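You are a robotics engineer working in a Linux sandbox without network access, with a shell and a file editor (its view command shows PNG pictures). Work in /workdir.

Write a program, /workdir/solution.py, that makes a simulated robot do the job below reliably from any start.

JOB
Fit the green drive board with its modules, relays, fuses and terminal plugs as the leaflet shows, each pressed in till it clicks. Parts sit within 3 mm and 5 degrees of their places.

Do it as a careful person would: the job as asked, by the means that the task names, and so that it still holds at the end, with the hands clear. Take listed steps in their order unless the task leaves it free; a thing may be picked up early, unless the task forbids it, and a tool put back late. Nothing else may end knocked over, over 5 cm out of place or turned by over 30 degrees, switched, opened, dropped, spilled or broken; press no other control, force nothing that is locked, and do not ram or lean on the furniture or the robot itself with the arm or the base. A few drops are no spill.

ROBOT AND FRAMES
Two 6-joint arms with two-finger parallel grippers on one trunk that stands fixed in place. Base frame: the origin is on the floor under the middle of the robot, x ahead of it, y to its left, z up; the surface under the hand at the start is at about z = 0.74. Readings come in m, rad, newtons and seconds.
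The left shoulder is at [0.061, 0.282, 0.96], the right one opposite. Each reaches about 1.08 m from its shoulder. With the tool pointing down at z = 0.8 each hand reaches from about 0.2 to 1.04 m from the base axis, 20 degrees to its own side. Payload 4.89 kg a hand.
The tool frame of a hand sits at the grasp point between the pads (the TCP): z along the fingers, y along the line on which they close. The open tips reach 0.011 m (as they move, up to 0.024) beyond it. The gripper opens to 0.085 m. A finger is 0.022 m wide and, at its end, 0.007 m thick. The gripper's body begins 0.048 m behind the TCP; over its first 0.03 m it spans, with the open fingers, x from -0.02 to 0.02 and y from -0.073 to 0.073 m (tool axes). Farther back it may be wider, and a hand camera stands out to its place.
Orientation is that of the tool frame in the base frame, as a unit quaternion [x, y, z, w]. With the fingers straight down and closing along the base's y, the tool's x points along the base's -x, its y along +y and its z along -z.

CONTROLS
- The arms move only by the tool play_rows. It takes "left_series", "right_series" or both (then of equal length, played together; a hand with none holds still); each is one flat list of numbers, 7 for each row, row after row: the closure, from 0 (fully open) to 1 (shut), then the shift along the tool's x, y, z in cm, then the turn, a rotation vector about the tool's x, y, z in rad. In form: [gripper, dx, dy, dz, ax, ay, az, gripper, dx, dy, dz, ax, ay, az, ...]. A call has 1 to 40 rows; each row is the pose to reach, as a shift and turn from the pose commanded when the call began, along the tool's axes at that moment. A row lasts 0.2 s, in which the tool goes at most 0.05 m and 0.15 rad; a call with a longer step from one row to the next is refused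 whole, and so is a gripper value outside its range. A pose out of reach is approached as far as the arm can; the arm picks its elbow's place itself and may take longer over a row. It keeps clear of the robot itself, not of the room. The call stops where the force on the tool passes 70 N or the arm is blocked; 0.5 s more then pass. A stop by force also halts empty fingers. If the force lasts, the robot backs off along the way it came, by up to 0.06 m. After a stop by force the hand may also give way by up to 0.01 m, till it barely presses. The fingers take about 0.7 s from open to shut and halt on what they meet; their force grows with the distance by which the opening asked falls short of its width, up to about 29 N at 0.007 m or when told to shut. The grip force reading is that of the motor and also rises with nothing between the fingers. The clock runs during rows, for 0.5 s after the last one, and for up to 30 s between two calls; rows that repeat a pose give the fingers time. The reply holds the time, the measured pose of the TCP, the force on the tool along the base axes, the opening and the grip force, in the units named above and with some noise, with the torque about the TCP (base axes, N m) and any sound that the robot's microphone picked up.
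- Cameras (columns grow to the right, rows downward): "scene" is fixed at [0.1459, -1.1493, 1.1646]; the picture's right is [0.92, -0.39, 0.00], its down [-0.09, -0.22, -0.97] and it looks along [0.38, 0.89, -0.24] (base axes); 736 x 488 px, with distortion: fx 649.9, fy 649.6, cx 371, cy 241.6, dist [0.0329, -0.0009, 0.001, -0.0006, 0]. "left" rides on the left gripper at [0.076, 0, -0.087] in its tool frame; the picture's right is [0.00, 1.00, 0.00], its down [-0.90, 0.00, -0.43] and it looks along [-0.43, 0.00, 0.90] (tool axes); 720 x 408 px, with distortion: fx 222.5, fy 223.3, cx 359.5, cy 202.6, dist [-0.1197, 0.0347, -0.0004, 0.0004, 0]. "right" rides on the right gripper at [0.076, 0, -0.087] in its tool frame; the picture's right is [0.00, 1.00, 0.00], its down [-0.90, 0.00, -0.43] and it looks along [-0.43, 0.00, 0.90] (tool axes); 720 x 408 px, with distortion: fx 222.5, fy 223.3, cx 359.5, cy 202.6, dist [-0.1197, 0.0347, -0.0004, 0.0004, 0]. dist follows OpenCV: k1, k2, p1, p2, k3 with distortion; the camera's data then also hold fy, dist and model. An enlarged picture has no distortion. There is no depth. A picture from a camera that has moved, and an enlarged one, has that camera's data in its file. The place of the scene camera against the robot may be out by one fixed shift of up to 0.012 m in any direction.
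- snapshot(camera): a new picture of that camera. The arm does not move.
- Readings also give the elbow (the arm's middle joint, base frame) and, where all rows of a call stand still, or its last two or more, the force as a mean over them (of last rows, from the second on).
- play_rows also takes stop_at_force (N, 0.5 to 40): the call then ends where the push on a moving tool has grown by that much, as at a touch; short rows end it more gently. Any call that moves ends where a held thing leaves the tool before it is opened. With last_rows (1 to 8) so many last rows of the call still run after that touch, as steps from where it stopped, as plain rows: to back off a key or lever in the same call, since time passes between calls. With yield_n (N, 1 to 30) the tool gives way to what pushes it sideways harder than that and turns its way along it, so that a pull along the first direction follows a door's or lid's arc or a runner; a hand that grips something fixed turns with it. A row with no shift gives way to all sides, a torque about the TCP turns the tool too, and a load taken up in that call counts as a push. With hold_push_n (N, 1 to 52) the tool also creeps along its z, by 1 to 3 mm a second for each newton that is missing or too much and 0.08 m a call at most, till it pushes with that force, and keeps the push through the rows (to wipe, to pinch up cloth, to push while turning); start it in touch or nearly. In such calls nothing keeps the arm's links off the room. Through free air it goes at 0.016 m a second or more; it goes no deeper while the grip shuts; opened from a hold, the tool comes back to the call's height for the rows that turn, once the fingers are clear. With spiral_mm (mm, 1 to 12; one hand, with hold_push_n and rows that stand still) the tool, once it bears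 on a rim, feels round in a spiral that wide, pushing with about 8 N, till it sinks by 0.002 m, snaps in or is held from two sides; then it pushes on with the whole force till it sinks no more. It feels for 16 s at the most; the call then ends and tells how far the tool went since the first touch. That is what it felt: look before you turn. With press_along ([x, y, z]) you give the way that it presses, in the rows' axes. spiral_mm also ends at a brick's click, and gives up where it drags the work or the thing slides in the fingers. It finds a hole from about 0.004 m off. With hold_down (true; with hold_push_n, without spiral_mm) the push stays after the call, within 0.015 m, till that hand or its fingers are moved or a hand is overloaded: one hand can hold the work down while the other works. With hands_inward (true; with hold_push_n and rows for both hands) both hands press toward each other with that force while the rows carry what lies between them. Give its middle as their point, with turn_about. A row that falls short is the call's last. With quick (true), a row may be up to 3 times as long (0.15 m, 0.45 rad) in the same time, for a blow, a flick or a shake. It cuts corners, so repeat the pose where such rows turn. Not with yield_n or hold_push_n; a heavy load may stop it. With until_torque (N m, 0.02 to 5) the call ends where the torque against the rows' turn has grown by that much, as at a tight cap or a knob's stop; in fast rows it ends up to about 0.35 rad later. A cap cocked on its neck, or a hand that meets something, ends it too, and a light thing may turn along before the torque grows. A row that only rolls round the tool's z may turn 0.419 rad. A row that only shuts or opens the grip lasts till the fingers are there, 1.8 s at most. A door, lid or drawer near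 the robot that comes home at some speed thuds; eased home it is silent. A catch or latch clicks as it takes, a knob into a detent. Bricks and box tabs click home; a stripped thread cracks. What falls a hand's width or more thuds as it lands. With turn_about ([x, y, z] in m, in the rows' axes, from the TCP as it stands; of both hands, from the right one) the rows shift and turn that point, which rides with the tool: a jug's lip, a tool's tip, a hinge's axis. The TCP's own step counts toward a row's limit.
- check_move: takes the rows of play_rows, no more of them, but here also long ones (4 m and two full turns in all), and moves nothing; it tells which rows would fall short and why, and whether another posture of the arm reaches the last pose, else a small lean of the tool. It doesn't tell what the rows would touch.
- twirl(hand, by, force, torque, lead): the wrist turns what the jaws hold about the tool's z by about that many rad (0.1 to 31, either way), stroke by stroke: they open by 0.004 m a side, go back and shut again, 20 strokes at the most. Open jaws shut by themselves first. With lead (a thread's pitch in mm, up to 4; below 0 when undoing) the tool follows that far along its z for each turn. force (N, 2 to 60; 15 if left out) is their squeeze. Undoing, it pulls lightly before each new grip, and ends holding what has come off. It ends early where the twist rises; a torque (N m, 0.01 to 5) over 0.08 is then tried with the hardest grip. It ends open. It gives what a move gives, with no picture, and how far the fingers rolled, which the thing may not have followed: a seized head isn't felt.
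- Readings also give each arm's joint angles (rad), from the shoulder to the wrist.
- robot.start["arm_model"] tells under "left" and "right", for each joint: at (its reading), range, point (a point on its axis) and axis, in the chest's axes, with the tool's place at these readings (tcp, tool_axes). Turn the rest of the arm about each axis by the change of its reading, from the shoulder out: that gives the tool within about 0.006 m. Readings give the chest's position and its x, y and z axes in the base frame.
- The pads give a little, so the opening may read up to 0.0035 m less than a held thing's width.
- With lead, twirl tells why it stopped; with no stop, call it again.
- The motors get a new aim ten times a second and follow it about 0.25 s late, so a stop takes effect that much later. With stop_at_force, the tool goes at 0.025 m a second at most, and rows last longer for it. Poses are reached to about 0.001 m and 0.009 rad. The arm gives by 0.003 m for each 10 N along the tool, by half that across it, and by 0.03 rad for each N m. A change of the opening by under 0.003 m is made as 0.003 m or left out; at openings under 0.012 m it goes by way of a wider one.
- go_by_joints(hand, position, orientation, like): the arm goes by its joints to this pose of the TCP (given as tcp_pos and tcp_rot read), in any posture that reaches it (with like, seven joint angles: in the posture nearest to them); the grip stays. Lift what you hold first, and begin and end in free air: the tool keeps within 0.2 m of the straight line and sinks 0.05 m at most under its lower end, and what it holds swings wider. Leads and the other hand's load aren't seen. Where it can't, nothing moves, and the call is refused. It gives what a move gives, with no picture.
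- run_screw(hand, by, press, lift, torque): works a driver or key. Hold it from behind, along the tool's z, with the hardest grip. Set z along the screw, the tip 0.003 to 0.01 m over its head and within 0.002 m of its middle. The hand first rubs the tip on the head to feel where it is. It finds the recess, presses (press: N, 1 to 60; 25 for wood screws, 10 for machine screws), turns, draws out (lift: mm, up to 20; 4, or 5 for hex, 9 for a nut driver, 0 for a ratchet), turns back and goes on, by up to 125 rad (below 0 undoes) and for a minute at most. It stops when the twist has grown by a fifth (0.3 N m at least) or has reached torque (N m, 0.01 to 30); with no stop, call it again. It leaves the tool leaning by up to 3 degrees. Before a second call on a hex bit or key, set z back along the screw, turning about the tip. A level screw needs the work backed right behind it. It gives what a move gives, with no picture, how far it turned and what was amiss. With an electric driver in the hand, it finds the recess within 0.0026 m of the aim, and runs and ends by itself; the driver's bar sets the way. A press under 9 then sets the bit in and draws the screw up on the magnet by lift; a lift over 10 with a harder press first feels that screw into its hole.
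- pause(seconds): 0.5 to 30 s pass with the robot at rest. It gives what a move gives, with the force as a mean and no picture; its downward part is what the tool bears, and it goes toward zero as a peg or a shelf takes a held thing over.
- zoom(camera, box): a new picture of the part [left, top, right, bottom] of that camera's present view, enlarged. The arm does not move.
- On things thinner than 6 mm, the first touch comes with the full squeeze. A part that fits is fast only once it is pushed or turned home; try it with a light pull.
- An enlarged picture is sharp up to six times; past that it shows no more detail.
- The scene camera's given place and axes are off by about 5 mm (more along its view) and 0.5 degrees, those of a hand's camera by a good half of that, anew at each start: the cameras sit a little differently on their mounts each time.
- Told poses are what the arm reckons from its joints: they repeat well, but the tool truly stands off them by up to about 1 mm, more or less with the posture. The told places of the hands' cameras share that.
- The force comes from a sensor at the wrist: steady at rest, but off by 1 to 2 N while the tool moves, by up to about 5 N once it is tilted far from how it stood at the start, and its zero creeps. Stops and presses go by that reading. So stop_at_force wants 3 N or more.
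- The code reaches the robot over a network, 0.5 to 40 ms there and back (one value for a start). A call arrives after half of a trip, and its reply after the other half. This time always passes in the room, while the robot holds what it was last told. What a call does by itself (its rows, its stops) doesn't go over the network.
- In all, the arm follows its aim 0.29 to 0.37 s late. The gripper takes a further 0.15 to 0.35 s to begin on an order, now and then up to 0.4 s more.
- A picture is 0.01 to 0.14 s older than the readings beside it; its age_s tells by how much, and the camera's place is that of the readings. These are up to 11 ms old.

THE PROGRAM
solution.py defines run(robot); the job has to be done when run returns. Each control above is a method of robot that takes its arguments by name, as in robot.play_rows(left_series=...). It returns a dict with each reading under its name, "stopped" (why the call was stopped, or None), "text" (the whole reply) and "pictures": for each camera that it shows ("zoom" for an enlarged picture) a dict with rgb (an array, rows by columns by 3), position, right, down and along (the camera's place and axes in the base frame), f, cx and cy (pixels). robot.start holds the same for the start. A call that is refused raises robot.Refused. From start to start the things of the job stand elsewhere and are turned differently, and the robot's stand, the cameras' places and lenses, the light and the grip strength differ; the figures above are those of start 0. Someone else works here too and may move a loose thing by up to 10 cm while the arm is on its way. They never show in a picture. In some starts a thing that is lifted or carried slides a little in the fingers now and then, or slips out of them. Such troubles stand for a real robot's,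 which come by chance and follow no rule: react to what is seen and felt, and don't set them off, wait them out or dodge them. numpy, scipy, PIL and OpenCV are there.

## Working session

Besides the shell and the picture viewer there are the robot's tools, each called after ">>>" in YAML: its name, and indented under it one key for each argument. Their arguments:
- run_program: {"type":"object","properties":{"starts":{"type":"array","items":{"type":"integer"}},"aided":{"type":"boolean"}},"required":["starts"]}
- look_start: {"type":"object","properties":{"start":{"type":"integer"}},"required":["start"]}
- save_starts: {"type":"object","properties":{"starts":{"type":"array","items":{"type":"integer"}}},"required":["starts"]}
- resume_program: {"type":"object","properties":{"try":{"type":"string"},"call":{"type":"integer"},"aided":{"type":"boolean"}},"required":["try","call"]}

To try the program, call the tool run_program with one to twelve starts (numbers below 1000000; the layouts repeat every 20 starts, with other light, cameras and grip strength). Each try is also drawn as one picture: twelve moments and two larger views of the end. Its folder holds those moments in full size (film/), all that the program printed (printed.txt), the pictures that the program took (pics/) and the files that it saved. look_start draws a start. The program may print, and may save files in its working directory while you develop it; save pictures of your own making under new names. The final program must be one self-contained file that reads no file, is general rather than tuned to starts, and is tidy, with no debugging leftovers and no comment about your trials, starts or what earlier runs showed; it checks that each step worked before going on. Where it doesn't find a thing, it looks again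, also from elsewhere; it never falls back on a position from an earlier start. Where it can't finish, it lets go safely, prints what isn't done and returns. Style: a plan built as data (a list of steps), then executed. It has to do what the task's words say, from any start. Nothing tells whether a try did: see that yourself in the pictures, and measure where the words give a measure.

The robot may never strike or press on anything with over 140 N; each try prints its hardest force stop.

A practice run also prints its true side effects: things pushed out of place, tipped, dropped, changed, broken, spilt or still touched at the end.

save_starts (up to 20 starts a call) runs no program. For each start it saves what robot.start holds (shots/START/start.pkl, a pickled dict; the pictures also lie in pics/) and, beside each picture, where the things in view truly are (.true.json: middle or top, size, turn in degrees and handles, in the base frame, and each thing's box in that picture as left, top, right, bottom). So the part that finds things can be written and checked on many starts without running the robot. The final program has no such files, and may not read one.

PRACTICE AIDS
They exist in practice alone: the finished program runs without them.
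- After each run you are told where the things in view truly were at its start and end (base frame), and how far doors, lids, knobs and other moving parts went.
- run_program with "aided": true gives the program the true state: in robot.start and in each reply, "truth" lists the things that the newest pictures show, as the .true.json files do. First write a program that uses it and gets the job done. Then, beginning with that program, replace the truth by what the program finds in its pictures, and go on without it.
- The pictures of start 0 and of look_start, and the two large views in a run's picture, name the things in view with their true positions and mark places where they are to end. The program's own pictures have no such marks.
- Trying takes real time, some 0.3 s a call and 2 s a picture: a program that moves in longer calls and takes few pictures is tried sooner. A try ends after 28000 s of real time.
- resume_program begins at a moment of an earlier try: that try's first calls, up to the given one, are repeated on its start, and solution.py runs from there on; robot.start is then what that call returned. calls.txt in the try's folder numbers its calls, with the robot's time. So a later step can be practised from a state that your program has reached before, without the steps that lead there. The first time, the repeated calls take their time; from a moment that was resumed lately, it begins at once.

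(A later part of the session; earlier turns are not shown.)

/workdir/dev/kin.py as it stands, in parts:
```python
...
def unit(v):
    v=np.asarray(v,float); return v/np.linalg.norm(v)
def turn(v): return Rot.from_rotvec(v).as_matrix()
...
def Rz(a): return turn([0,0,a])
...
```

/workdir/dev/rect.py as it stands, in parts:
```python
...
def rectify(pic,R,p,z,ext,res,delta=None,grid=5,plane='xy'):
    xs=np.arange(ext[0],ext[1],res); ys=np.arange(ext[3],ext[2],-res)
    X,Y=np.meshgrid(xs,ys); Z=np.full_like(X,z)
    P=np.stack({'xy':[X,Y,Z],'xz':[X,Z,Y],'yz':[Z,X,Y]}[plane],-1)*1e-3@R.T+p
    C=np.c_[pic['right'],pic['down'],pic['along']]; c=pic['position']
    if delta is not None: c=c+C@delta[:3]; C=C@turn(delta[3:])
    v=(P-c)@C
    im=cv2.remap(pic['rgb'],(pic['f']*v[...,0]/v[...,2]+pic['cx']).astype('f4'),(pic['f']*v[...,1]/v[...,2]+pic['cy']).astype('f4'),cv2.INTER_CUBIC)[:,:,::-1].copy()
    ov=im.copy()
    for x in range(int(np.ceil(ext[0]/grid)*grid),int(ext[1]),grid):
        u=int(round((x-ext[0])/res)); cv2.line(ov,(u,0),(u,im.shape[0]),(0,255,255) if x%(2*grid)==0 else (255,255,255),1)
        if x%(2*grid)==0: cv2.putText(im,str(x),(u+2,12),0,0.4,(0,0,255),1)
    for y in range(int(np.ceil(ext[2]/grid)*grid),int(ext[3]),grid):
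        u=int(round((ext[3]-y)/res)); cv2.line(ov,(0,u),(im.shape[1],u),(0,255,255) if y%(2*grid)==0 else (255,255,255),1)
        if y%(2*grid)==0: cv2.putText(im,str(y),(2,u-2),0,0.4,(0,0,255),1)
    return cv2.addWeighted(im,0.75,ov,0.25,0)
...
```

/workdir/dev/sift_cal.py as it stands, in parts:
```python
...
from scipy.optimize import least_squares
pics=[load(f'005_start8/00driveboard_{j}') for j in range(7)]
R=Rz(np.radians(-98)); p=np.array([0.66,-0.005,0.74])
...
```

View /tmp/a.png

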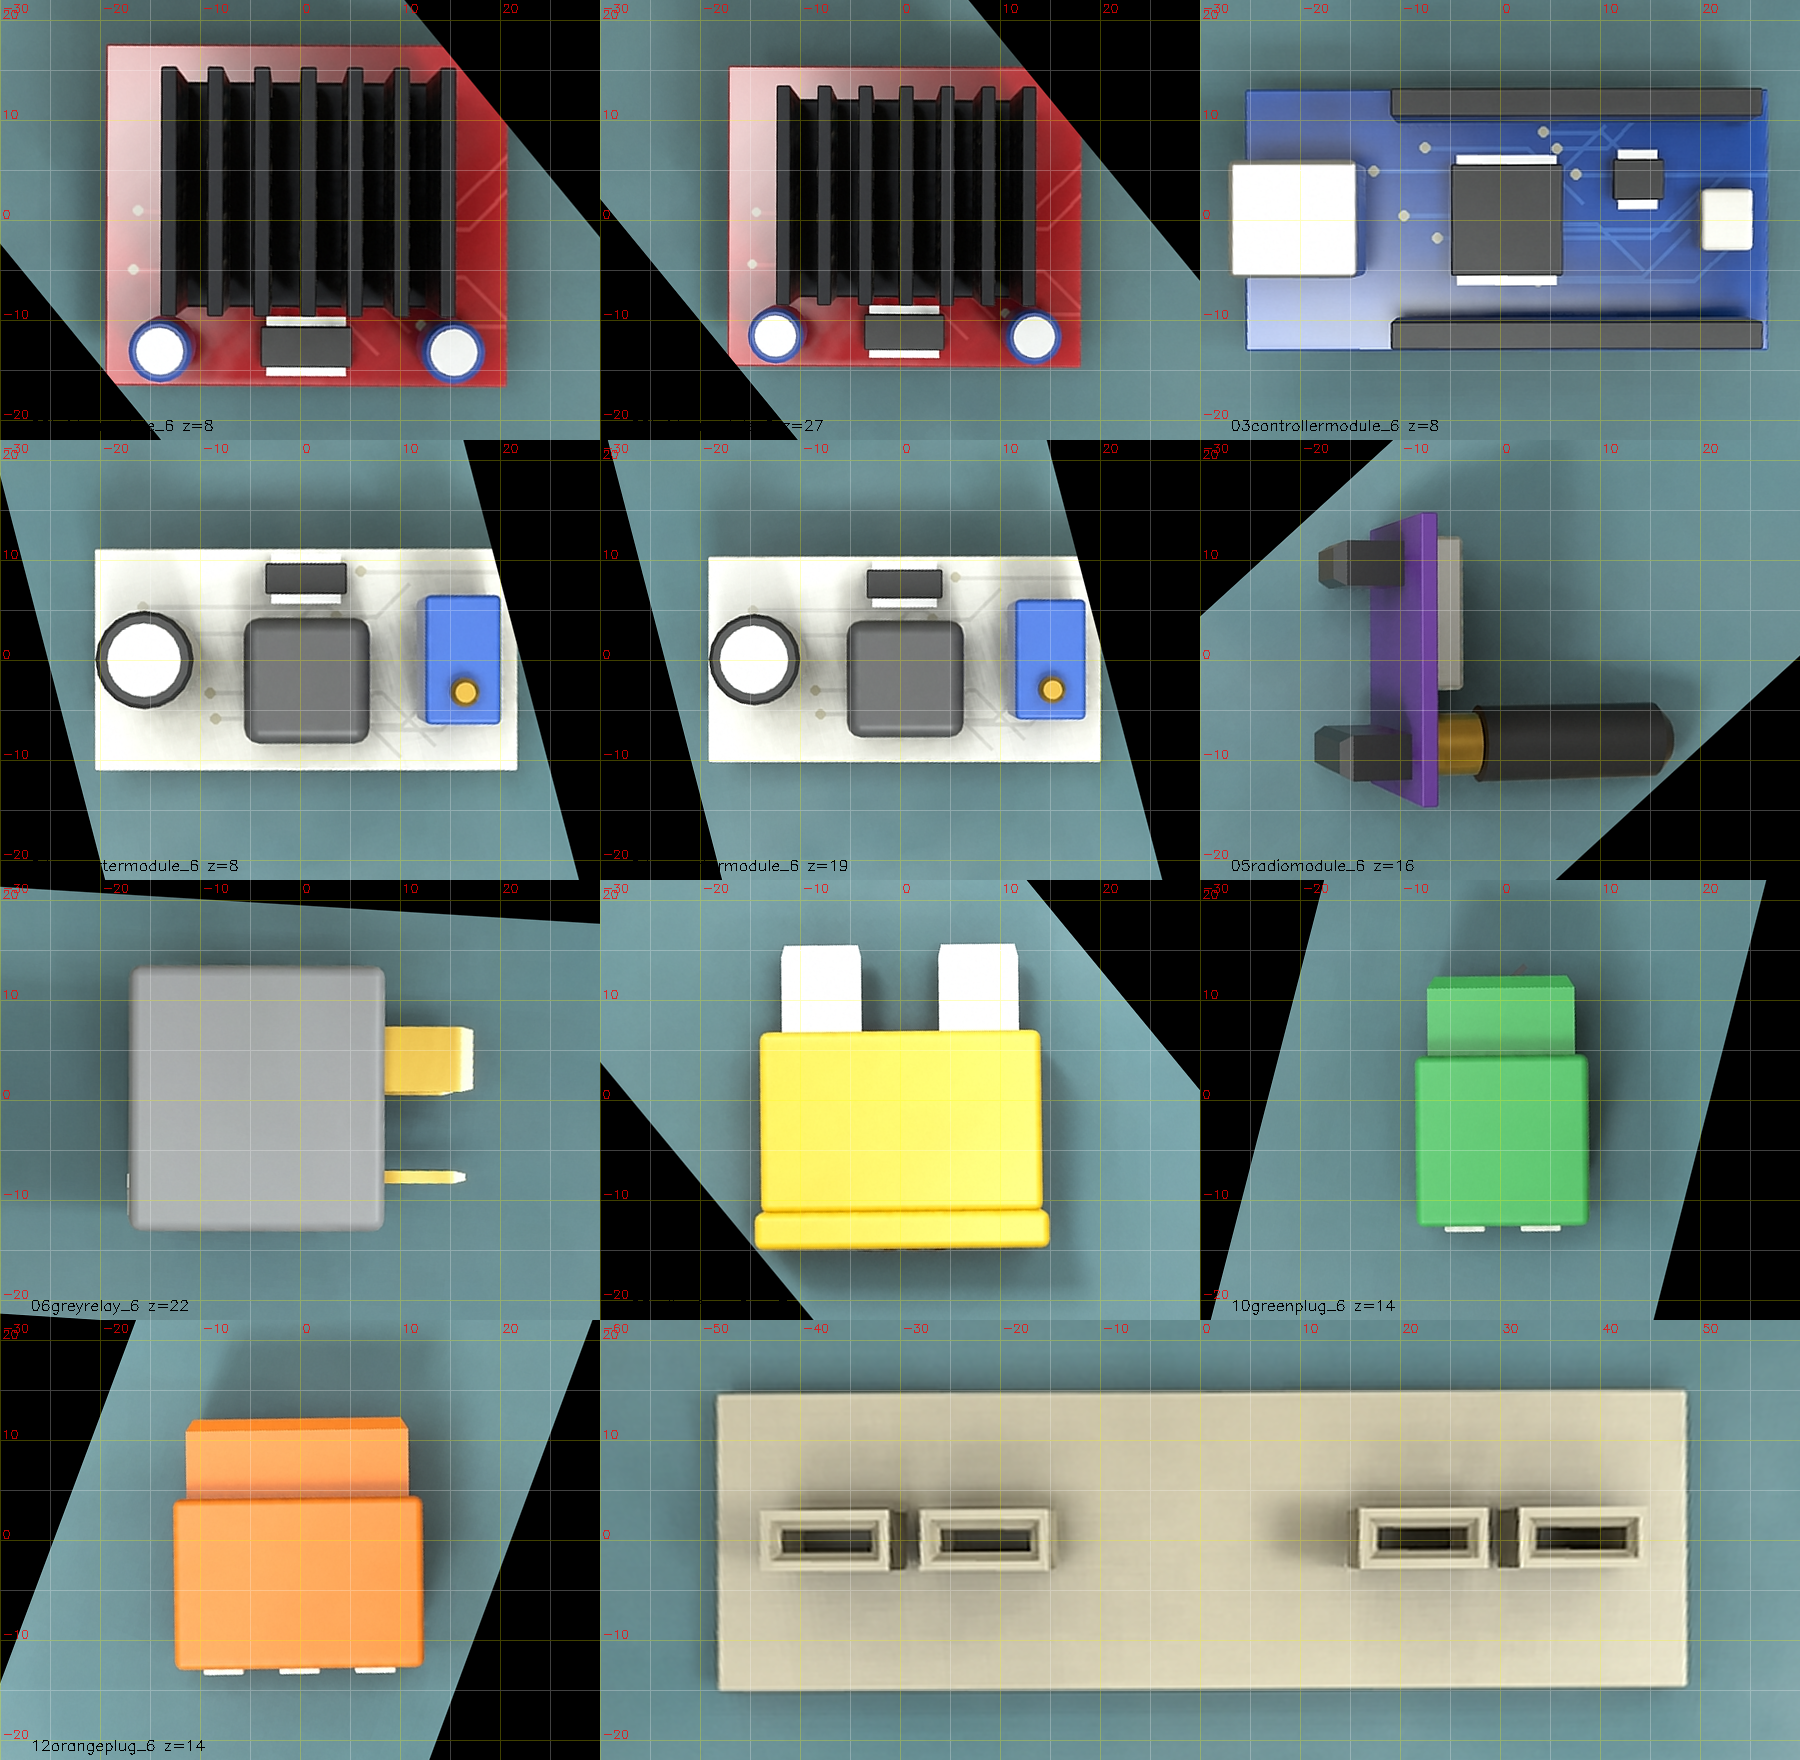

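```bash
cd /workdir/dev; cat > vis.py <<'EOF'
import numpy as np, cv2
from kin import *
MM=1e-3
def ring(x,y,z,sx,sy,sides=4):
    if sides==4: c=np.array([[-1,-1],[1,-1],[1,1],[-1,1]],float)
    else:
        a=np.arange(sides)*2*np.pi/sides; c=np.c_[np.cos(a),np.sin(a)]
    return np.c_[x+c[:,0]*sx/2,y+c[:,1]*sy/2,np.full(sides,z)]*MM
def box(colour,x,y,sx,sy,z0,z1,r=0.0):
    return [(colour,ring(x,y,z0+r,sx-2*r,sy-2*r),ring(x,y,z1-r,sx-2*r,sy-2*r),r*MM)]
def rod(colour,x,y,d,z0,z1):
    return [(colour,ring(x,y,z0,d,d,12),ring(x,y,z1,d,d,12),0.0)]
def pin(colour,x,y,sx,sy,z1,lead=1.2,inset=None):
    inset=min(0.8,0.3*min(sx,sy)) if inset is None else inset
    return box(colour,x,y,sx,sy,lead,z1)+[(colour,ring(x,y,0,sx-2*inset,sy-2*inset),ring(x,y,lead,sx,sy),0.0)]
class Shape:
    def __init__(s,solids,pitch=1.0,counts=None):
        s.colours=[q[0] for q in solids]
        planes,first,edges=[],[],[]
        for k,(_,lo,hi,r) in enumerate(solids):
            n=len(lo); nxt=np.roll(np.arange(n),-1)
            side=np.cross(lo[nxt]-lo,hi-lo); side/=np.linalg.norm(side,axis=1)[:,None]
            up=unit(np.cross(hi[1]-hi[0],hi[2]-hi[1]))
            first.append(len(planes))
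            planes+=[np.r_[m,m@p+r] for m,p in zip([*side,-up,up],[*lo,lo[0],hi[0]])]
            for i in range(n):
                edges+=[(lo[i],lo[nxt[i]],side[i],-up,r,k),(hi[i],hi[nxt[i]],side[i],up,r,k),(lo[i],hi[i],side[i-1],side[i],r,k)]
        s.planes=np.array(planes); s.first=np.array(first)
        a,b,n1,n2,r,k=(np.array(v) for v in zip(*edges))
        L=np.linalg.norm(b-a,axis=1)
        s.counts=np.round(L/(pitch*MM)).astype(int) if counts is None else counts
        e=np.repeat(np.arange(len(a)),s.counts); t=np.concatenate([(np.arange(c)+0.75)/(c+0.5) for c in s.counts])
        s.point=a[e]+(b-a)[e]*t[:,None]; s.along=((b-a)/L[:,None])[e]; s.n1,s.n2,s.radius,s.solid=n1[e],n2[e],r[e],k[e]
        s.corners=np.vstack([np.vstack([q[1],q[2]]) for q in solids])
    def cast(s,eye,rays,slack=0.0):
        """Distance along each ray to each solid (inf where it misses)."""
        den=rays.astype('f4')@s.planes[:,:3].T.astype('f4'); den[den==0]=1e-9
        t=(s.planes[:,3]-slack-s.planes[:,:3]@eye).astype('f4')/den
        near=np.maximum.reduceat(np.where(den<0,t,-np.inf),s.first,axis=1)
        far=np.minimum.reduceat(np.where(den>0,t,np.inf),s.first,axis=1)
        return np.where((near<far)&(near>0),near,np.inf)
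    def outline(s,eye,sel=None):
        v=eye-s.point; f1=(v*s.n1).sum(1)>0; f2=(v*s.n2).sum(1)>0
        mid=s.n1+s.n2; mid/=np.linalg.norm(mid,axis=1)[:,None]
        out=np.cross(s.along,v); out/=np.linalg.norm(out,axis=1)[:,None]; out*=np.sign((out*mid).sum(1))[:,None]
        rim=f1!=f2
        P=s.point+s.radius[:,None]*np.where(rim[:,None],out,mid)
        if sel is not None: return P[sel]
        i=np.flatnonzero(rim|(f1&f2&((s.n1*s.n2).sum(1)<0.5)))
        d=s.cast(eye,P[i]+out[i]*rim[i,None]*0.15*MM+(~rim[i,None])*mid[i]*0.15*MM-eye); d[np.arange(len(i)),s.solid[i]]=np.inf
        i=i[d.min(1)>0.9995]
        return i,P[i],rim[i],out[i]
class View:
    def __init__(s,pic,delta=np.zeros(6)):
        s.rgb=pic['rgb']; s.f=pic['f']; s.mid=np.array([pic['cx'],pic['cy']])
        s.told=np.array(pic['position']),Rot.from_matrix(np.c_[pic['right'],pic['down'],pic['along']]).as_matrix()
        s.mount(delta)
        s.soft=cv2.GaussianBlur(np.sqrt(s.rgb.astype('f4')+8),(0,0),0.8)
    def mount(s,delta):
        c,C=s.told; s.eye=c+C@delta[:3]; s.axes=C@turn(delta[3:])
    def project(s,P):
        v=(P-s.eye)@s.axes
        return s.f*v[...,:2]/v[...,2:]+s.mid
def find_edges(view,shape,R,p,reach,hidden=None):
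    """returns idx, normals, found uv, strength"""
    i,P,rim,out=shape.outline(R.T@(view.eye-p))
    W=P@R.T+p; uv=view.project(W); t=view.project(W+shape.along[i]@R.T*1e-4)-uv
    tl=np.linalg.norm(t,axis=1); t/=tl[:,None]; n=np.c_[-t[:,1],t[:,0]]
    h,w=view.rgb.shape[:2]; m=reach+3
    keep=(uv[:,0]>m)&(uv[:,0]<w-m)&(uv[:,1]>m)&(uv[:,1]<h-m)&(tl>0.3*np.median(tl))
    if hidden is not None: keep&=~hidden(view,W)
    i,uv,t,n,rim=i[keep],uv[keep],t[keep],n[keep],rim[keep]
    k=int(np.ceil(reach))+2; s=np.arange(-k,k+1)
    line=0
    for a in (-1.5,0,1.5):
        q=(uv[:,None]+n[:,None]*s[None,:,None]+a*t[:,None]).astype('f4')
        line=line+cv2.remap(view.soft,q[...,0],q[...,1],cv2.INTER_LINEAR,borderMode=cv2.BORDER_REPLICATE)/3
    g=np.linalg.norm(line[:,2:]-line[:,:-2],axis=2)
    peak=(g[:,1:-1]>=g[:,2:])&(g[:,1:-1]>g[:,:-2]); s=s[2:-2]
    j=np.argmax(peak*np.minimum(g[:,1:-1],2.0+0.2*g[:,1:-1])*np.exp(-0.5*(s/(0.6*reach))**2),axis=1); r=np.arange(len(j))
    a,b,c=g[r,j],g[r,j+1],g[r,j+2]
    off=s[j]+np.clip(0.5*(a-c)/np.minimum(a-2*b+c,-1e-6),-0.5,0.5)
    wt=np.clip((b-0.25)/1.2,0,1)*peak[r,j]*np.where(rim|(shape.radius[i]==0),1,0.25)
    return i,n,uv+n*off[:,None],wt,off
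def draw(view,shape,R,p,im=None,col=(0,255,255)):
    im=view.rgb[:,:,::-1].copy() if im is None else im
    i,P,rim,_=shape.outline(R.T@(view.eye-p))
    for u in view.project(P@R.T+p):
        if abs(u).max()<5000: cv2.circle(im,tuple(np.round(u*16).astype(int)),12,col,-1,cv2.LINE_AA,4)
    return im
EOF
cat > bundle.py <<'EOF'
from vis import *
import pickle
def load(f): return pickle.load(open('/workdir/runs/'+f+'.pkl','rb'))
def bundle(make,par,groups,delta,pitch=1.0,reaches=(12,8,6,4,3,2.5,2),fixed=(),free_delta=False,view_sig=(0.15e-3,0.0005),par_sig=1.0,pose_sig=None,out=None,warm=3):
    """groups: list of [pics,R,p]; par dict of dims (mm)"""
    names=[k for k in par if k not in fixed]; x0=np.array([par[k] for k in names],float); x=x0.copy()
    mk=lambda x,c=None: Shape(make(**{**par,**dict(zip(names,x))}),pitch,c)
    views=[(g,View(pic,delta)) for g,G in enumerate(groups) for pic in G[0]]
    nv=len(views); ng=len(groups); dv=np.zeros((nv,6)); delta=delta.copy(); dg=np.zeros((ng,6))
    N=len(x)+6*ng+6*nv+6
    for it,reach in enumerate([reaches[0]]*warm+list(reaches)+[reaches[-1]]*2):
        sh=mk(x); shs=[mk(x+0.01*np.eye(len(x))[k],sh.counts) for k in range(len(x))] if it>=warm else []
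        H=np.zeros((N,N)); b=np.zeros(N); allr=[]
        for vi,(g,v) in enumerate(views):
            _,R,p=groups[g]; v.mount(delta+dv[vi])
            i,n,uv,wt,off=find_edges(v,sh,R,p,reach)
            eye=R.T@(v.eye-p); P=sh.outline(eye,i); W=P@R.T+p
            f=lambda W:((v.project(W)-uv)*n).sum(1)
            r=f(W); J=np.zeros((len(i),N))
            for k,s2 in enumerate(shs): J[:,k]=(f(s2.outline(eye,i)@R.T+p)-r)/0.01
            for k in range(6):
                e=np.eye(6)[k]*1e-6
                J[:,len(x)+6*g+k]=(f((W-p)@turn(e[3:]).T+p+e[:3])-r)/1e-6
                v.mount(delta+dv[vi]+e); J[:,len(x)+6*ng+6*vi+k]=(f(W)-r)/1e-6; v.mount(delta+dv[vi])
            J[:,-6:]=J[:,len(x)+6*ng+6*vi:][:,:6]
            w=wt/(1+(r/(0.25*reach))**2)**2
            H+=J.T@(J*w[:,None]); b+=J.T@(w*r); allr.append(abs(r[wt>0.5]))
        ps=pose_sig if pose_sig is not None else [1e-2]*3+[0.1]*3
        pr=np.r_[np.full(len(x),1/par_sig**2),np.tile(1/np.array(ps)**2,ng),np.tile([1/view_sig[0]**2]*3+[1/view_sig[1]**2]*3,nv),([1/3e-3**2]*3+[1/5e-3**2]*3) if free_delta else [1e14]*6]
        cur=np.r_[x-x0,dg.ravel(),dv.ravel(),delta if free_delta else np.zeros(6)]
        d=-np.linalg.solve(H+np.diag(pr),b+pr*cur)
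        x+=d[:len(x)]; dd=d[len(x):len(x)+6*ng].reshape(-1,6); dg+=dd; dv+=d[len(x)+6*ng:-6].reshape(-1,6); delta+=d[-6:]
        for g in range(ng): groups[g][1]=turn(dd[g,3:])@groups[g][1]; groups[g][2]=groups[g][2]+dd[g,:3]
    sd=np.sqrt(np.diag(np.linalg.inv(H+np.diag(pr))))
    print(' '.join(f'{k}={v:.2f}'+(f'(±{s:.2f})' if s>0.08 else '') for k,v,s in zip(names,x,sd)))
    print('  median resid',np.median(np.concatenate(allr)).round(2),'view shifts mm',abs(dv[:,:3]).max(0).round(5)*1e3,'delta',delta.round(5))
    for g in groups: print('  pose',g[2].round(5),Rot.from_matrix(g[1]).as_euler('ZYX',degrees=True).round(2),'lowest',((mk(x).corners@g[1].T+g[2])[:,2].min()).round(5))
    sh=mk(x); ims=[]
    for vi,(g,v) in enumerate(views):
        v.mount(delta+dv[vi]); ims.append(draw(v,sh,groups[g][1],groups[g][2]))
    return dict(zip(names,x)),delta,ims
def sheet(ims,path,cols=2,crop=None):
    if crop: ims=[i[:,crop[0]:crop[1]] for i in ims]
    ims=[cv2.copyMakeBorder(i,0,max(j.shape[0] for j in ims)-i.shape[0],0,max(j.shape[1] for j in ims)-i.shape[1],0) for i in ims]
    while len(ims)%cols: ims=ims+[ims[0]*0]
    cv2.imwrite(path,np.vstack([np.hstack(ims[k:k+cols]) for k in range(0,len(ims),cols)]))
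EOF
cat > fit_board.py <<'EOF'
from bundle import *
def board(**q):
    g=type('o',(),q); Z=g.pz
    S=box('grey',0,0,228,156,0,g.bz)+box('green',0,0,g.px,g.py,Z-1.6,Z)
    def patch(x,y,sx,sy): return box('x',x,y,sx,sy,Z-0.2,Z+0.02)
    for x in (g.xm1,g.xm2): S+=patch(x,g.y1,25+g.e,21+g.e)+box('g',x,g.y1,g.gx,g.gy,Z,Z+g.gh)
    S+=patch(g.xo,g.y1,33+g.e,21+g.e)+box('g',g.xo,g.y1,g.gx+g.ox,g.gy,Z,Z+g.gh)
    for x,y in ((g.xf1,g.y1),(g.xf2,g.y3)):
        S+=patch(x,y,35+g.e,15+g.e)
        for s in (-1,1): S+=box('k',x+s*g.fd,y,g.fx,g.fy,Z,Z+g.fh)
    for x in (g.xb1,g.xb2): S+=patch(x,g.y2,45+g.e,39+g.e)+box('k',x,g.y2+g.b1y,g.b1x,g.hy,Z,Z+g.hh)+box('k',x,g.y2+g.b2y,g.b2x,g.hy,Z,Z+g.hh)
    for x in (g.xk1,g.xk2):
        S+=patch(x,g.y2k,31+g.e,31+g.e)+box('k',x,g.y2k+g.k2y,g.kl,g.kw,Z,Z+g.kh)
        for s in (-1,1): S+=box('k',x+s*g.k1x,g.y2k+g.k1y,g.kw,g.kl,Z,Z+g.kh)
    S+=patch(g.xc,g.y3,57+g.e,31+g.e)+box('k',g.xc+g.c1o,g.y3+g.c1y,g.c1x,g.hy,Z,Z+g.hh)+box('k',g.xc+g.c2o,g.y3+g.c2y,g.c2x,g.hy,Z,Z+g.hh)
    S+=patch(g.xv,g.y3,47+g.e,27+g.e)+box('k',g.xv+g.v1x,g.y3,g.hy,g.v1y,Z,Z+g.hh)+box('k',g.xv+g.v2x,g.y3,g.hy,g.v2y,Z,Z+g.hh)
    S+=patch(g.xr,g.y3,29+g.e,33+g.e)+box('k',g.xr,g.y3+g.r1y,g.r1x,g.hy,Z,Z+g.hh)+box('k',g.xr,g.y3+g.r2y,g.r2x,g.hy,Z,Z+g.hh)
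    return S
par=dict(pz=18,bz=5,px=210,py=139,e=0,y1=49.5,y2=1.5,y2k=2,y3=-46,xm1=-74.5,xm2=-16.5,xo=82.5,xf1=34.5,xf2=84.5,xb1=-74.5,xb2=-16.5,xk1=37.5,xk2=83,xc=-69.5,xv=-4.5,xr=44,
 gx=19,gy=15,gh=8,ox=8,fd=7.7,fx=12,fy=5.2,fh=9,b1y=12,b1x=34,b2y=-12,b2x=20,hy=8,hh=7,k2y=-8,kl=10,kw=5,kh=9,k1x=8,k1y=4,c1o=0,c2o=0,c1y=9,c2y=-9,c1x=44,c2x=28,v1x=-16,v2x=16,v1y=20,v2y=14,r1y=9,r2y=-9,r1x=20,r2x=13)
D=np.array([5.3e-4,2.4e-4,-3.21e-3,2.2e-4,-3.95e-3,-7.44e-3])
G=[[[load(f'005_start8/00driveboard_{j}') for j in range(7)],Rz(np.radians(-98)),np.array([0.66,-0.005,0.742])]]
x,D,ims=bundle(board,par,G,D,pitch=2.0,reaches=(5,5,4,4,3,3,2,2,1.5),free_delta=True,warm=2,par_sig=2)
pickle.dump((x,D),open('board.pkl','wb'))
sheet([cv2.resize(i[:,100:620],None,fx=1.7,fy=1.7,interpolation=cv2.INTER_CUBIC) for i in ims[2:]][:4],'/tmp/a.png')
EOF
time python3 fit_board.py
```

```text
pz=17.17(±1.40) bz=5.71(±1.40) px=212.51(±0.11) py=140.34 e=0.27 y1=50.17 y2=2.06 y2k=2.06 y3=-46.12 xm1=-75.32 xm2=-17.11 xo=83.27 xf1=34.06 xf2=85.23 xb1=-75.33 xb2=-17.10 xk1=37.05 xk2=83.23 xc=-70.28 xv=-5.05 xr=44.07 gx=19.07 gy=14.27 gh=8.98(±0.09) ox=7.66(±0.16) fd=8.04 fx=11.98 fy=5.20 fh=9.23(±0.12) b1y=11.92 b1x=34.19(±0.11) b2y=-12.07 b2x=20.14(±0.11) hy=8.31 hh=7.20 k2y=-8.08 kl=10.43 kw=5.22 kh=9.32(±0.11) k1x=8.53 k1y=3.97 c1o=-0.09(±0.09) c2o=-0.10(±0.09) c1y=9.05 c2y=-8.97 c1x=44.29(±0.16) c2x=28.25(±0.16) v1x=-16.12 v2x=15.94 v1y=19.99(±0.13) v2y=14.04(±0.14) r1y=9.54 r2y=-9.50 r1x=20.07(±0.14) r2x=13.98(±0.13)
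  median resid 0.13 view shifts mm [0.11 0.23 0.16] delta [ 0.00055 -0.00128 -0.00132 -0.00065 -0.00451 -0.00567]
  pose [ 0.65967 -0.00531  0.73888] [-9.8e+01  7.0e-02 -0.0e+00] lowest 0.73873
real	0m12.294s
user	0m18.777s
sys	0m0.408s
```

View /tmp/a.png

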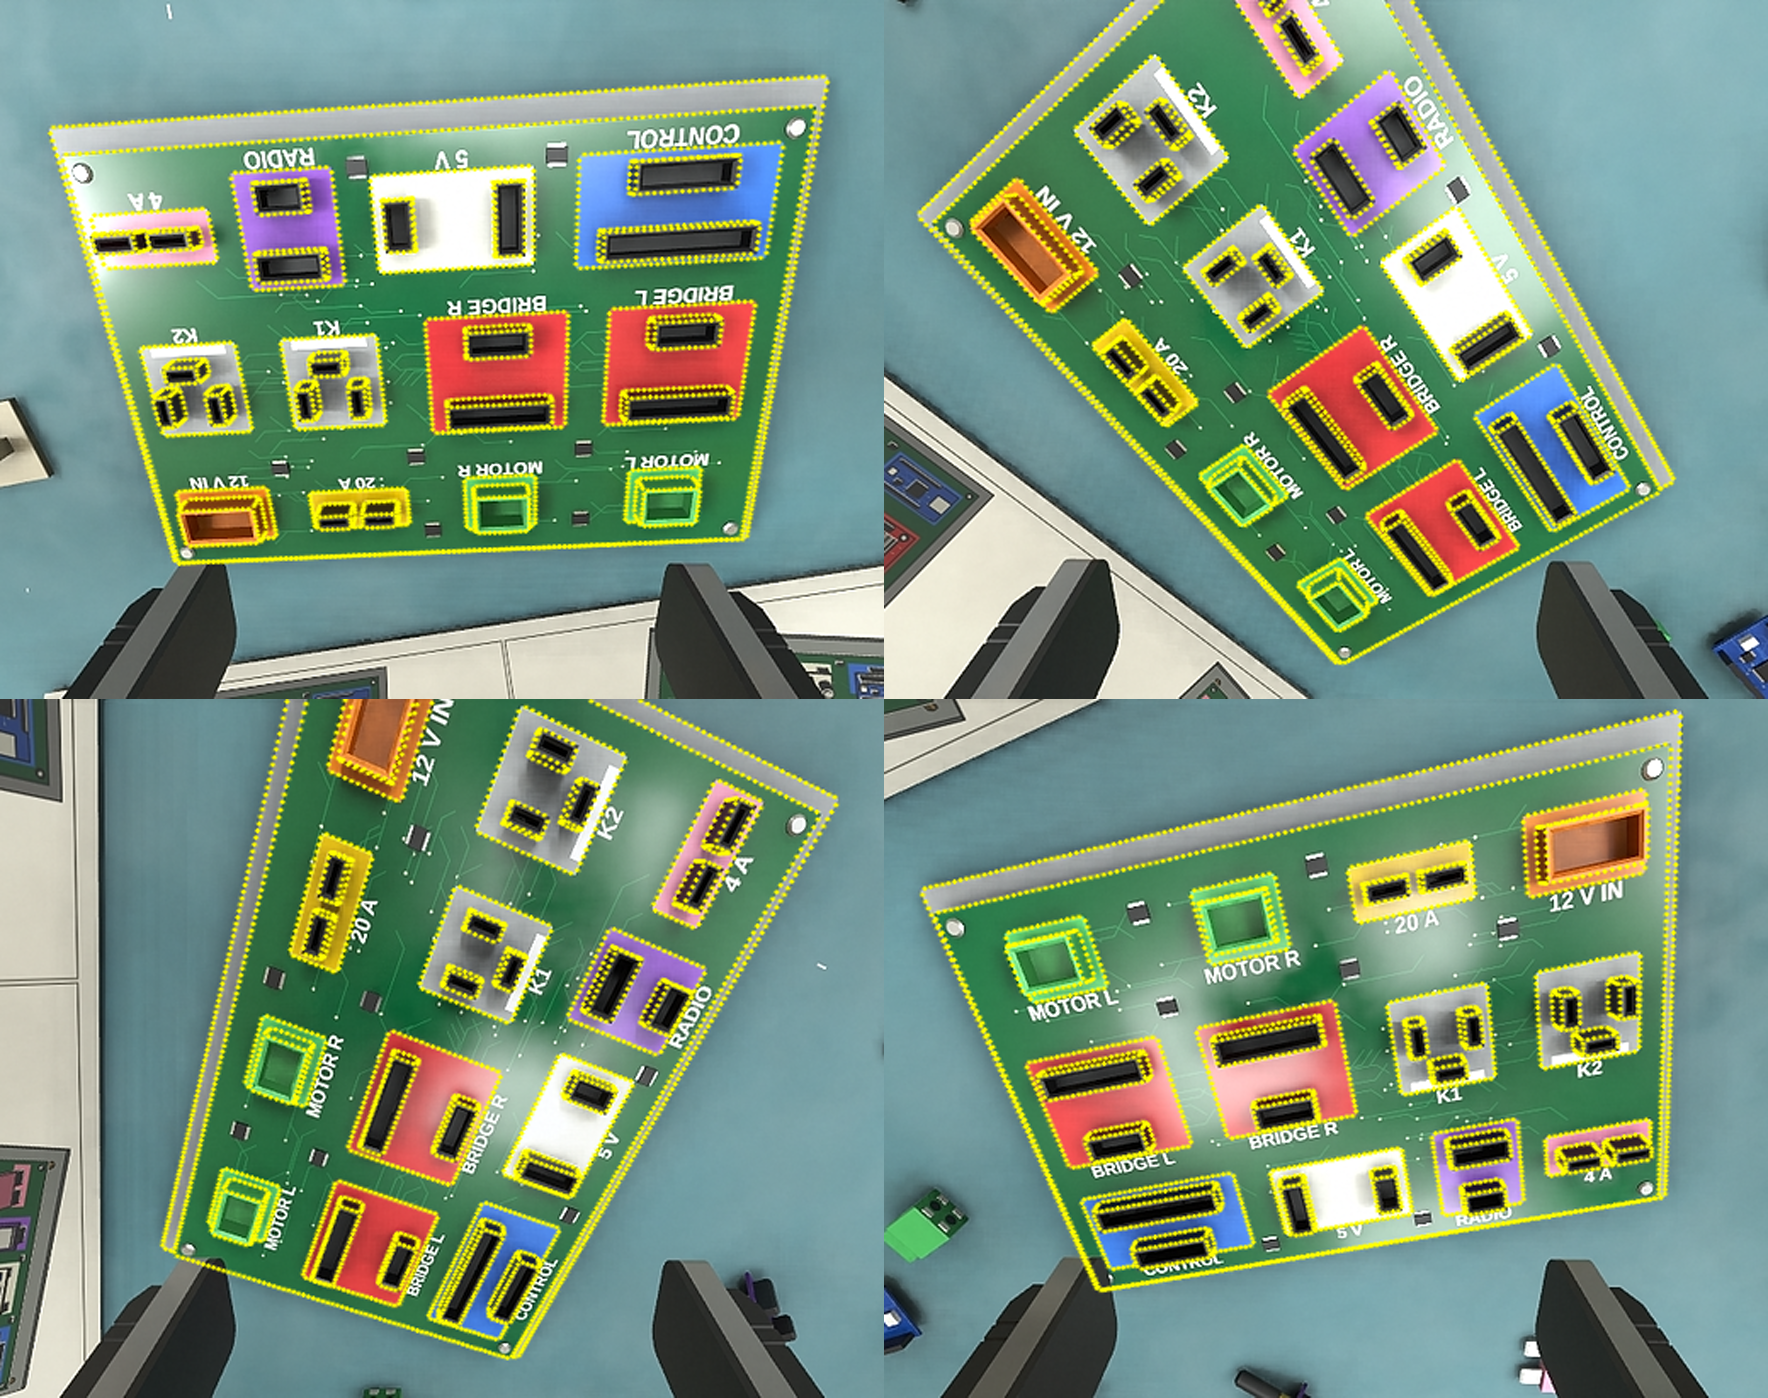

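```bash
cd /workdir/dev; cat >> fit_board.py <<'EOF'
par.update(x); rnd=dict(px=212,py=140,y1=50,y2=2,y2k=2,y3=-46,xm1=-75,xm2=-17,xo=83,xf1=34,xf2=85,xb1=-75,xb2=-17,xk1=37,xk2=83,xc=-70,xv=-5,xr=44,pz=17.6,c1o=0,c2o=0)
par.update(rnd)
x,D,ims=bundle(board,par,G,D,pitch=2.0,reaches=(3,2,2,1.5),free_delta=True,warm=1,par_sig=2,fixed=list(rnd))
par.update(x); pickle.dump((par,D),open('board.pkl','wb'))
EOF
python3 fit_board.py | tail -3
cat > fit_parts.py <<'EOF'
from bundle import *
import sys
_,D=pickle.load(open('board.pkl','rb')); d=np.radians
def ns(q): return type('o',(),q)
def bridge(**q):
    g=ns(q); Z=g.z
    S=box('red',0,0,g.px,g.py,Z-g.t,Z)+box('black',0,g.hy,g.hx,g.hl,Z,g.hz)+box('black',0,g.cy,g.cx,g.cl,Z,Z+g.cz)
    for s in (-1,1): S+=rod('blue',s*g.kx,g.ky,g.kd,Z,g.kz)
    return S+pin('black',0,12,g.p1,g.pw,Z-g.t)+pin('black',0,-12,g.p2,g.pw,Z-g.t)
def controller(**q):
    g=ns(q); Z=g.z
    S=box('blue',0,0,g.px,g.py,Z-g.t,Z)+box('metal',g.ux,0,g.ul,g.uw,Z,g.uz,0.4)+box('black',g.cx,0,g.cl,g.cl,Z,Z+g.cz)+box('white',g.bx,0,g.bl,g.bw,Z,g.bz,0.4)+box('black',g.sx,g.sy,g.sl,g.sw,Z,Z+g.cz)
    for s in (-1,1): S+=box('black',g.hx,s*g.hy,g.hl,g.hw,Z,g.hz)
    return S+pin('black',0,9,g.p1,g.pw,Z-g.t)+pin('black',0,-9,g.p2,g.pw,Z-g.t)
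def converter(**q):
    g=ns(q); Z=g.z
    S=box('white',0,0,g.px,g.py,Z-g.t,Z)+rod('black',g.kx,0,g.kd,Z,g.kz)+box('dark',0,g.iy,g.il,g.il,Z,g.iz,1.2)+box('blue',g.tx,0,g.tl,g.tw,Z,g.tz,0.3)+box('black',0,g.cy,g.cx,g.cl,Z,Z+g.cz)
    return S+pin('black',-16,0,g.pw,g.p1,Z-g.t)+pin('black',16,0,g.pw,g.p2,Z-g.t)
def radio(**q):
    g=ns(q); Z=g.z
    S=box('purple',0,0,g.px,g.py,Z-g.t,Z)+box('metal',0,g.sy,g.sl,g.sw,Z,g.sz,0.4)+rod('brass',0,g.ay,g.bd,Z,g.bz)+rod('black',0,g.ay,g.ad,g.bz,g.az)
    return S+pin('black',0,g.pd,g.p1,g.pw,Z-g.t,g.lead,g.inset)+pin('black',0,-g.pd,g.p2,g.pw,Z-g.t,g.lead,g.inset)
def relay(**q):
    g=ns(q)
    S=box('grey',0,0,g.w,g.w2,g.z,g.h,g.r)+box('white',0,g.sy,g.sl,g.sw,g.h-0.1,g.h+0.15)+pin('brass',0,g.k2y,g.kl,g.kw,g.z)
    for s in (-1,1): S+=pin('brass',s*g.k1x,g.k1y,g.kw,g.kl,g.z)
    return S
def fuse(**q):
    g=ns(q)
    S=box('y',0,0,g.w,g.t,g.z,g.m+0.5,g.r)+box('y',0,0,g.w2,g.t2,g.m,g.h,g.r)
    for s in (-1,1): S+=pin('metal',s*g.fd,0,g.kl,g.kw,g.z)
    return S
def plug(**q):
    g=ns(q)
    return box('g',0,0,g.w,g.t,g.z,g.h,g.r)+pin('g',0,0,g.nx,g.ny,g.z,g.lead,g.inset)
def stand(**q):
    g=ns(q); S=box('b',0,0,g.px,g.py,0,g.z)
    for a in (-1,1):
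        for s in (-1,1): S+=box('b',a*g.d+s*g.fd,0,g.fx,g.fy,g.z,g.h)
    return S
def grp(nm,R,c,h):
    pics=[]
    for j in range(7):
        try: pics.append(load(f'005_start8/{nm}_{j}'))
        except FileNotFoundError: pass
    return [pics,R,np.array(c)-R@[0,0,h*5e-4]]
jobs=dict(
bridge=(bridge,dict(z=8.6,t=1.6,px=40,py=34,hy=2.5,hx=26,hl=22,hz=27,cy=-12.5,cx=9,cl=4,cz=1.5,kx=14,ky=-12.7,kd=5.6,kz=15,p1=30,p2=16,pw=4),[grp('01bridgemodule',Rz(d(-54)),(0.424,0.278,0.753),27),grp('02bridgemodule',Rz(d(-39)),(0.509,-0.19,0.753),27)],['z']),
controller=(controller,dict(z=8.6,t=1.6,px=52,py=26,ux=-19.5,ul=12,uw=11,uz=19,cx=0.5,cl=11,cz=1.5,bx=22,bl=5,bw=6,bz=12,sx=13.5,sy=4,sl=5,sw=4,hx=6.5,hy=11.3,hl=35,hw=2.5,hz=17,p1=40,p2=24,pw=4),[grp('03controllermodule',Rz(d(-90)),(0.617,0.226,0.7495),19)],['z']),
converter=(converter,dict(z=8.6,t=1.6,px=42,py=22,kx=-15,kd=8.6,kz=20,iy=-2,il=12,iz=16,tx=14.5,tl=7,tw=12,tz=19,cy=8,cx=8,cl=3,cz=1.5,p1=16,p2=10,pw=4),[grp('04convertermodule',Rz(d(-14)),(0.588,-0.292,0.7505),21)],['z']),
radio=(radio,dict(z=8.6,t=1.6,px=24,py=28,sy=-4.5,sl=17,sw=15,sz=12,ay=8,bd=6,bz=14.5,ad=8,az=35,pd=9.5,p1=16,p2=10,pw=4,lead=1.2,inset=0.8),[grp('05radiomodule',Rz(d(48))@Ry(d(107))@Rz(np.pi),(0.516,0.076,0.749),37)],[]),
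relay=(relay,dict(w=26,w2=26,z=9,h=34,r=1,sy=-9.5,sl=22,sw=4,k2y=-8,kl=6.4,kw=1.2,k1x=8.5,k1y=4),[grp('06greyrelay',Rz(d(-86))@Ry(-np.pi/2),(0.55,0.164,0.753),34),grp('07greyrelay',Rz(d(-78))@Ry(-np.pi/2),(0.418,0.055,0.753),34)],[]),
fuse=(fuse,dict(w=28,t=8,z=9,m=27,h=30.6,w2=29.4,t2=9,r=0.8,fd=8,kl=8,kw=1.2),[grp('08yellowfuse',Rz(d(141))@Rx(d(88)),(0.432,-0.035,0.744),31),grp('09pinkfuse',Rz(d(-20))@Rx(d(88)),(0.496,-0.054,0.744),31)],[]),
green=(plug,dict(w=17.2,t=15,z=8,h=25,r=0.7,nx=15,ny=10,lead=1.2,inset=0.8),[grp('10greenplug',Rz(d(15))@Rx(d(90)),(0.649,0.168,0.7475),25),grp('11greenplug',Rz(d(70))@Rx(d(90)),(0.443,-0.173,0.7475),25)],[]),
orange=(plug,dict(w=24.8,t=15,z=8,h=25,r=0.7,nx=22.6,ny=10,lead=1.2,inset=0.8),[grp('12orangeplug',Rz(d(21))@Rx(d(90)),(0.47,0.176,0.7475),25)],[]),
stand=(stand,dict(px=104,py=32,z=3,d=29,fd=8,fx=13,fy=6,h=14),[grp('13fusestand',Rz(d(-90)),(0.66,-0.215,0.747),14)],['z']))
if __name__=='__main__':
  allims=[]
  for nm in sys.argv[1:] or jobs:
    f,par,G,fx=jobs[nm]; print(nm)
    x,_,ims=bundle(f,par,G,D,pitch=0.8,fixed=fx,reaches=(9,8,8,6,6,5,4,3,3,2.5) if nm!='stand' else (5,5,4,3,2),view_sig=(0.2e-3,0.0005))
    allims+=[ims[1],ims[4]]
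  sheet(allims,'/tmp/a.png',4,(130,590))
EOF
time python3 fit_parts.py
```

```text
bz=5.59 e=0.18 gx=18.99 gy=14.23 gh=9.03(±0.08) ox=7.53(±0.15) fd=8.01 fx=11.93 fy=5.20 fh=9.25(±0.11) b1y=11.91 b1x=34.06(±0.11) b2y=-12.00 b2x=20.02(±0.11) hy=8.29 hh=7.24 k2y=-8.03 kl=10.39 kw=5.19 kh=9.36(±0.11) k1x=8.51 k1y=3.98 c1y=9.02 c2y=-8.94 c1x=43.99(±0.15) c2x=27.96(±0.14) v1x=-16.05 v2x=15.93 v1y=19.93(±0.13) v2y=14.02(±0.13) r1y=9.52 r2y=-9.46 r1x=20.01(±0.13) r2x=13.94(±0.13)
  median resid 0.14 view shifts mm [0.1  0.13 0.15] delta [ 0.00051 -0.00123 -0.00088 -0.00029 -0.00433 -0.00557]
  pose [ 0.65972 -0.00526  0.73861] [-9.8e+01  5.0e-02 -3.0e-02] lowest 0.73847
bridge
t=1.41 px=39.82 py=33.85 hy=1.99 hx=25.83 hl=21.80 hz=26.97 cy=-12.91 cx=8.90 cl=4.01 cz=1.42 kx=13.95 ky=-12.91 kd=6.10 kz=15.23 p1=29.81(±0.84) p2=16.21(±0.16) pw=2.77
  median resid 0.23 view shifts mm [0.47 0.32 0.41] delta [ 0.00051 -0.00123 -0.00088 -0.00029 -0.00433 -0.00557]
  pose [0.4241  0.27798 0.73891] [-5.378e+01  2.000e-02  9.000e-02] lowest 0.73889
  pose [ 0.50908 -0.18999  0.73918] [-39.32  -0.06   0.07] lowest 0.73916
controller
t=0.12 px=51.89 py=25.90 ux=-20.02 ul=11.92 uw=10.86 uz=18.87 cx=0.01 cl=10.93 cz=1.39 bx=21.49 bl=4.93 bw=5.96 bz=11.58 sx=13.02 sy=4.01 sl=4.90 sw=3.98 hx=6.50 hy=11.00 hl=34.87 hw=2.57 hz=17.00 p1=40.01(±0.12) p2=24.04(±0.11) pw=4.20
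  median resid 0.22 view shifts mm [0.31 0.15 0.13] delta [ 0.00051 -0.00123 -0.00088 -0.00029 -0.00433 -0.00557]
  pose [0.61676 0.22563 0.73867] [-9.004e+01  1.100e-01 -1.000e-02] lowest 0.73863
converter
t=0.01 px=42.03 py=22.02 kx=-15.03 kd=8.93 kz=20.95 iy=-2.00 il=11.88 iz=16.43 tx=14.51 tl=6.88 tw=11.95 tz=18.99 cy=7.98 cx=7.88 cl=3.03 cz=1.45 p1=14.24(±0.21) p2=9.71(±0.59) pw=0.94
  median resid 0.12 view shifts mm [0.4 0.1 0.2] delta [ 0.00051 -0.00123 -0.00088 -0.00029 -0.00433 -0.00557]
  pose [ 0.58818 -0.29199  0.7386 ] [-14.08  -0.08   0.04] lowest 0.73857
radio
z=8.46 t=1.33 px=25.42 py=27.93 sy=-4.47 sl=17.99(±0.13) sw=15.10 sz=11.99 ay=8.92 bd=6.38 bz=14.94 ad=7.83 az=35.47 pd=9.48 p1=15.93 p2=9.99 pw=4.42 lead=1.24 inset=0.69
  median resid 0.2 view shifts mm [0.44 0.61 0.3 ] delta [ 0.00051 -0.00123 -0.00088 -0.00029 -0.00433 -0.00557]
  pose [0.50378 0.06279 0.75325] [ 48.31 -73.73 179.78] lowest 0.73867
relay
w=25.98 w2=25.97 z=9.01 h=34.01 r=1.26 sy=-9.46 sl=22.15(±0.11) sw=4.10 k2y=-7.99 kl=6.47 kw=1.26 k1x=8.48 k1y=4.00
  median resid 0.14 view shifts mm [0.44 0.11 0.28] delta [ 0.00051 -0.00123 -0.00088 -0.00029 -0.00433 -0.00557]
  pose [0.55107 0.1468  0.75169] [-136.31  -89.91   50.04] lowest 0.73995
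  pose [0.4215  0.03872 0.75167] [-145.62  -89.94   68.18] lowest 0.73993
fuse
w=27.97 t=7.69 z=9.03 m=27.16 h=30.61 w2=29.14 t2=8.69 r=0.55 fd=7.99 kl=8.11 kw=1.24
  median resid 0.11 view shifts mm [0.4  0.44 0.15] delta [ 0.00051 -0.00123 -0.00088 -0.00029 -0.00433 -0.00557]
  pose [ 0.42202 -0.04718  0.7424 ] [1.4151e+02 3.0000e-02 8.8320e+01] lowest 0.73939
  pose [ 0.50069 -0.03931  0.74246] [-1.98e+01 -4.00e-02  8.85e+01] lowest 0.73939
green
w=17.19 t=15.08 z=7.97 h=24.99 r=0.83 nx=14.83 ny=10.06 lead=1.21 inset=0.75
  median resid 0.14 view shifts mm [0.42 0.59 0.25] delta [ 0.00051 -0.00123 -0.00088 -0.00029 -0.00433 -0.00557]
  pose [0.64539 0.18033 0.7464 ] [ 1.542e+01 -9.000e-02  9.013e+01] lowest 0.73962
  pose [ 0.43123 -0.16846  0.74643] [ 6.981e+01 -9.000e-02  9.005e+01] lowest 0.73968
orange
w=24.78 t=15.13(±0.09) z=8.05 h=25.11 r=0.80(±0.08) nx=22.44 ny=10.19 lead=1.25 inset=0.96
  median resid 0.16 view shifts mm [0.27 0.15 0.15] delta [ 0.00051 -0.00123 -0.00088 -0.00029 -0.00433 -0.00557]
  pose [0.46507 0.18744 0.74625] [21.6  -0.14 90.07] lowest 0.73943
stand
px=103.85 py=31.80 d=29.97 fd=8.00 fx=12.88 fy=6.05 h=13.23
  median resid 0.1 view shifts mm [0.47 0.22 0.41] delta [ 0.00051 -0.00123 -0.00088 -0.00029 -0.00433 -0.00557]
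  pose [ 0.65993 -0.21501  0.73931] [-8.99e+01  6.00e-02  1.10e-01] lowest 0.73923
real	0m14.659s
user	0m27.896s
sys	0m0.283s
```

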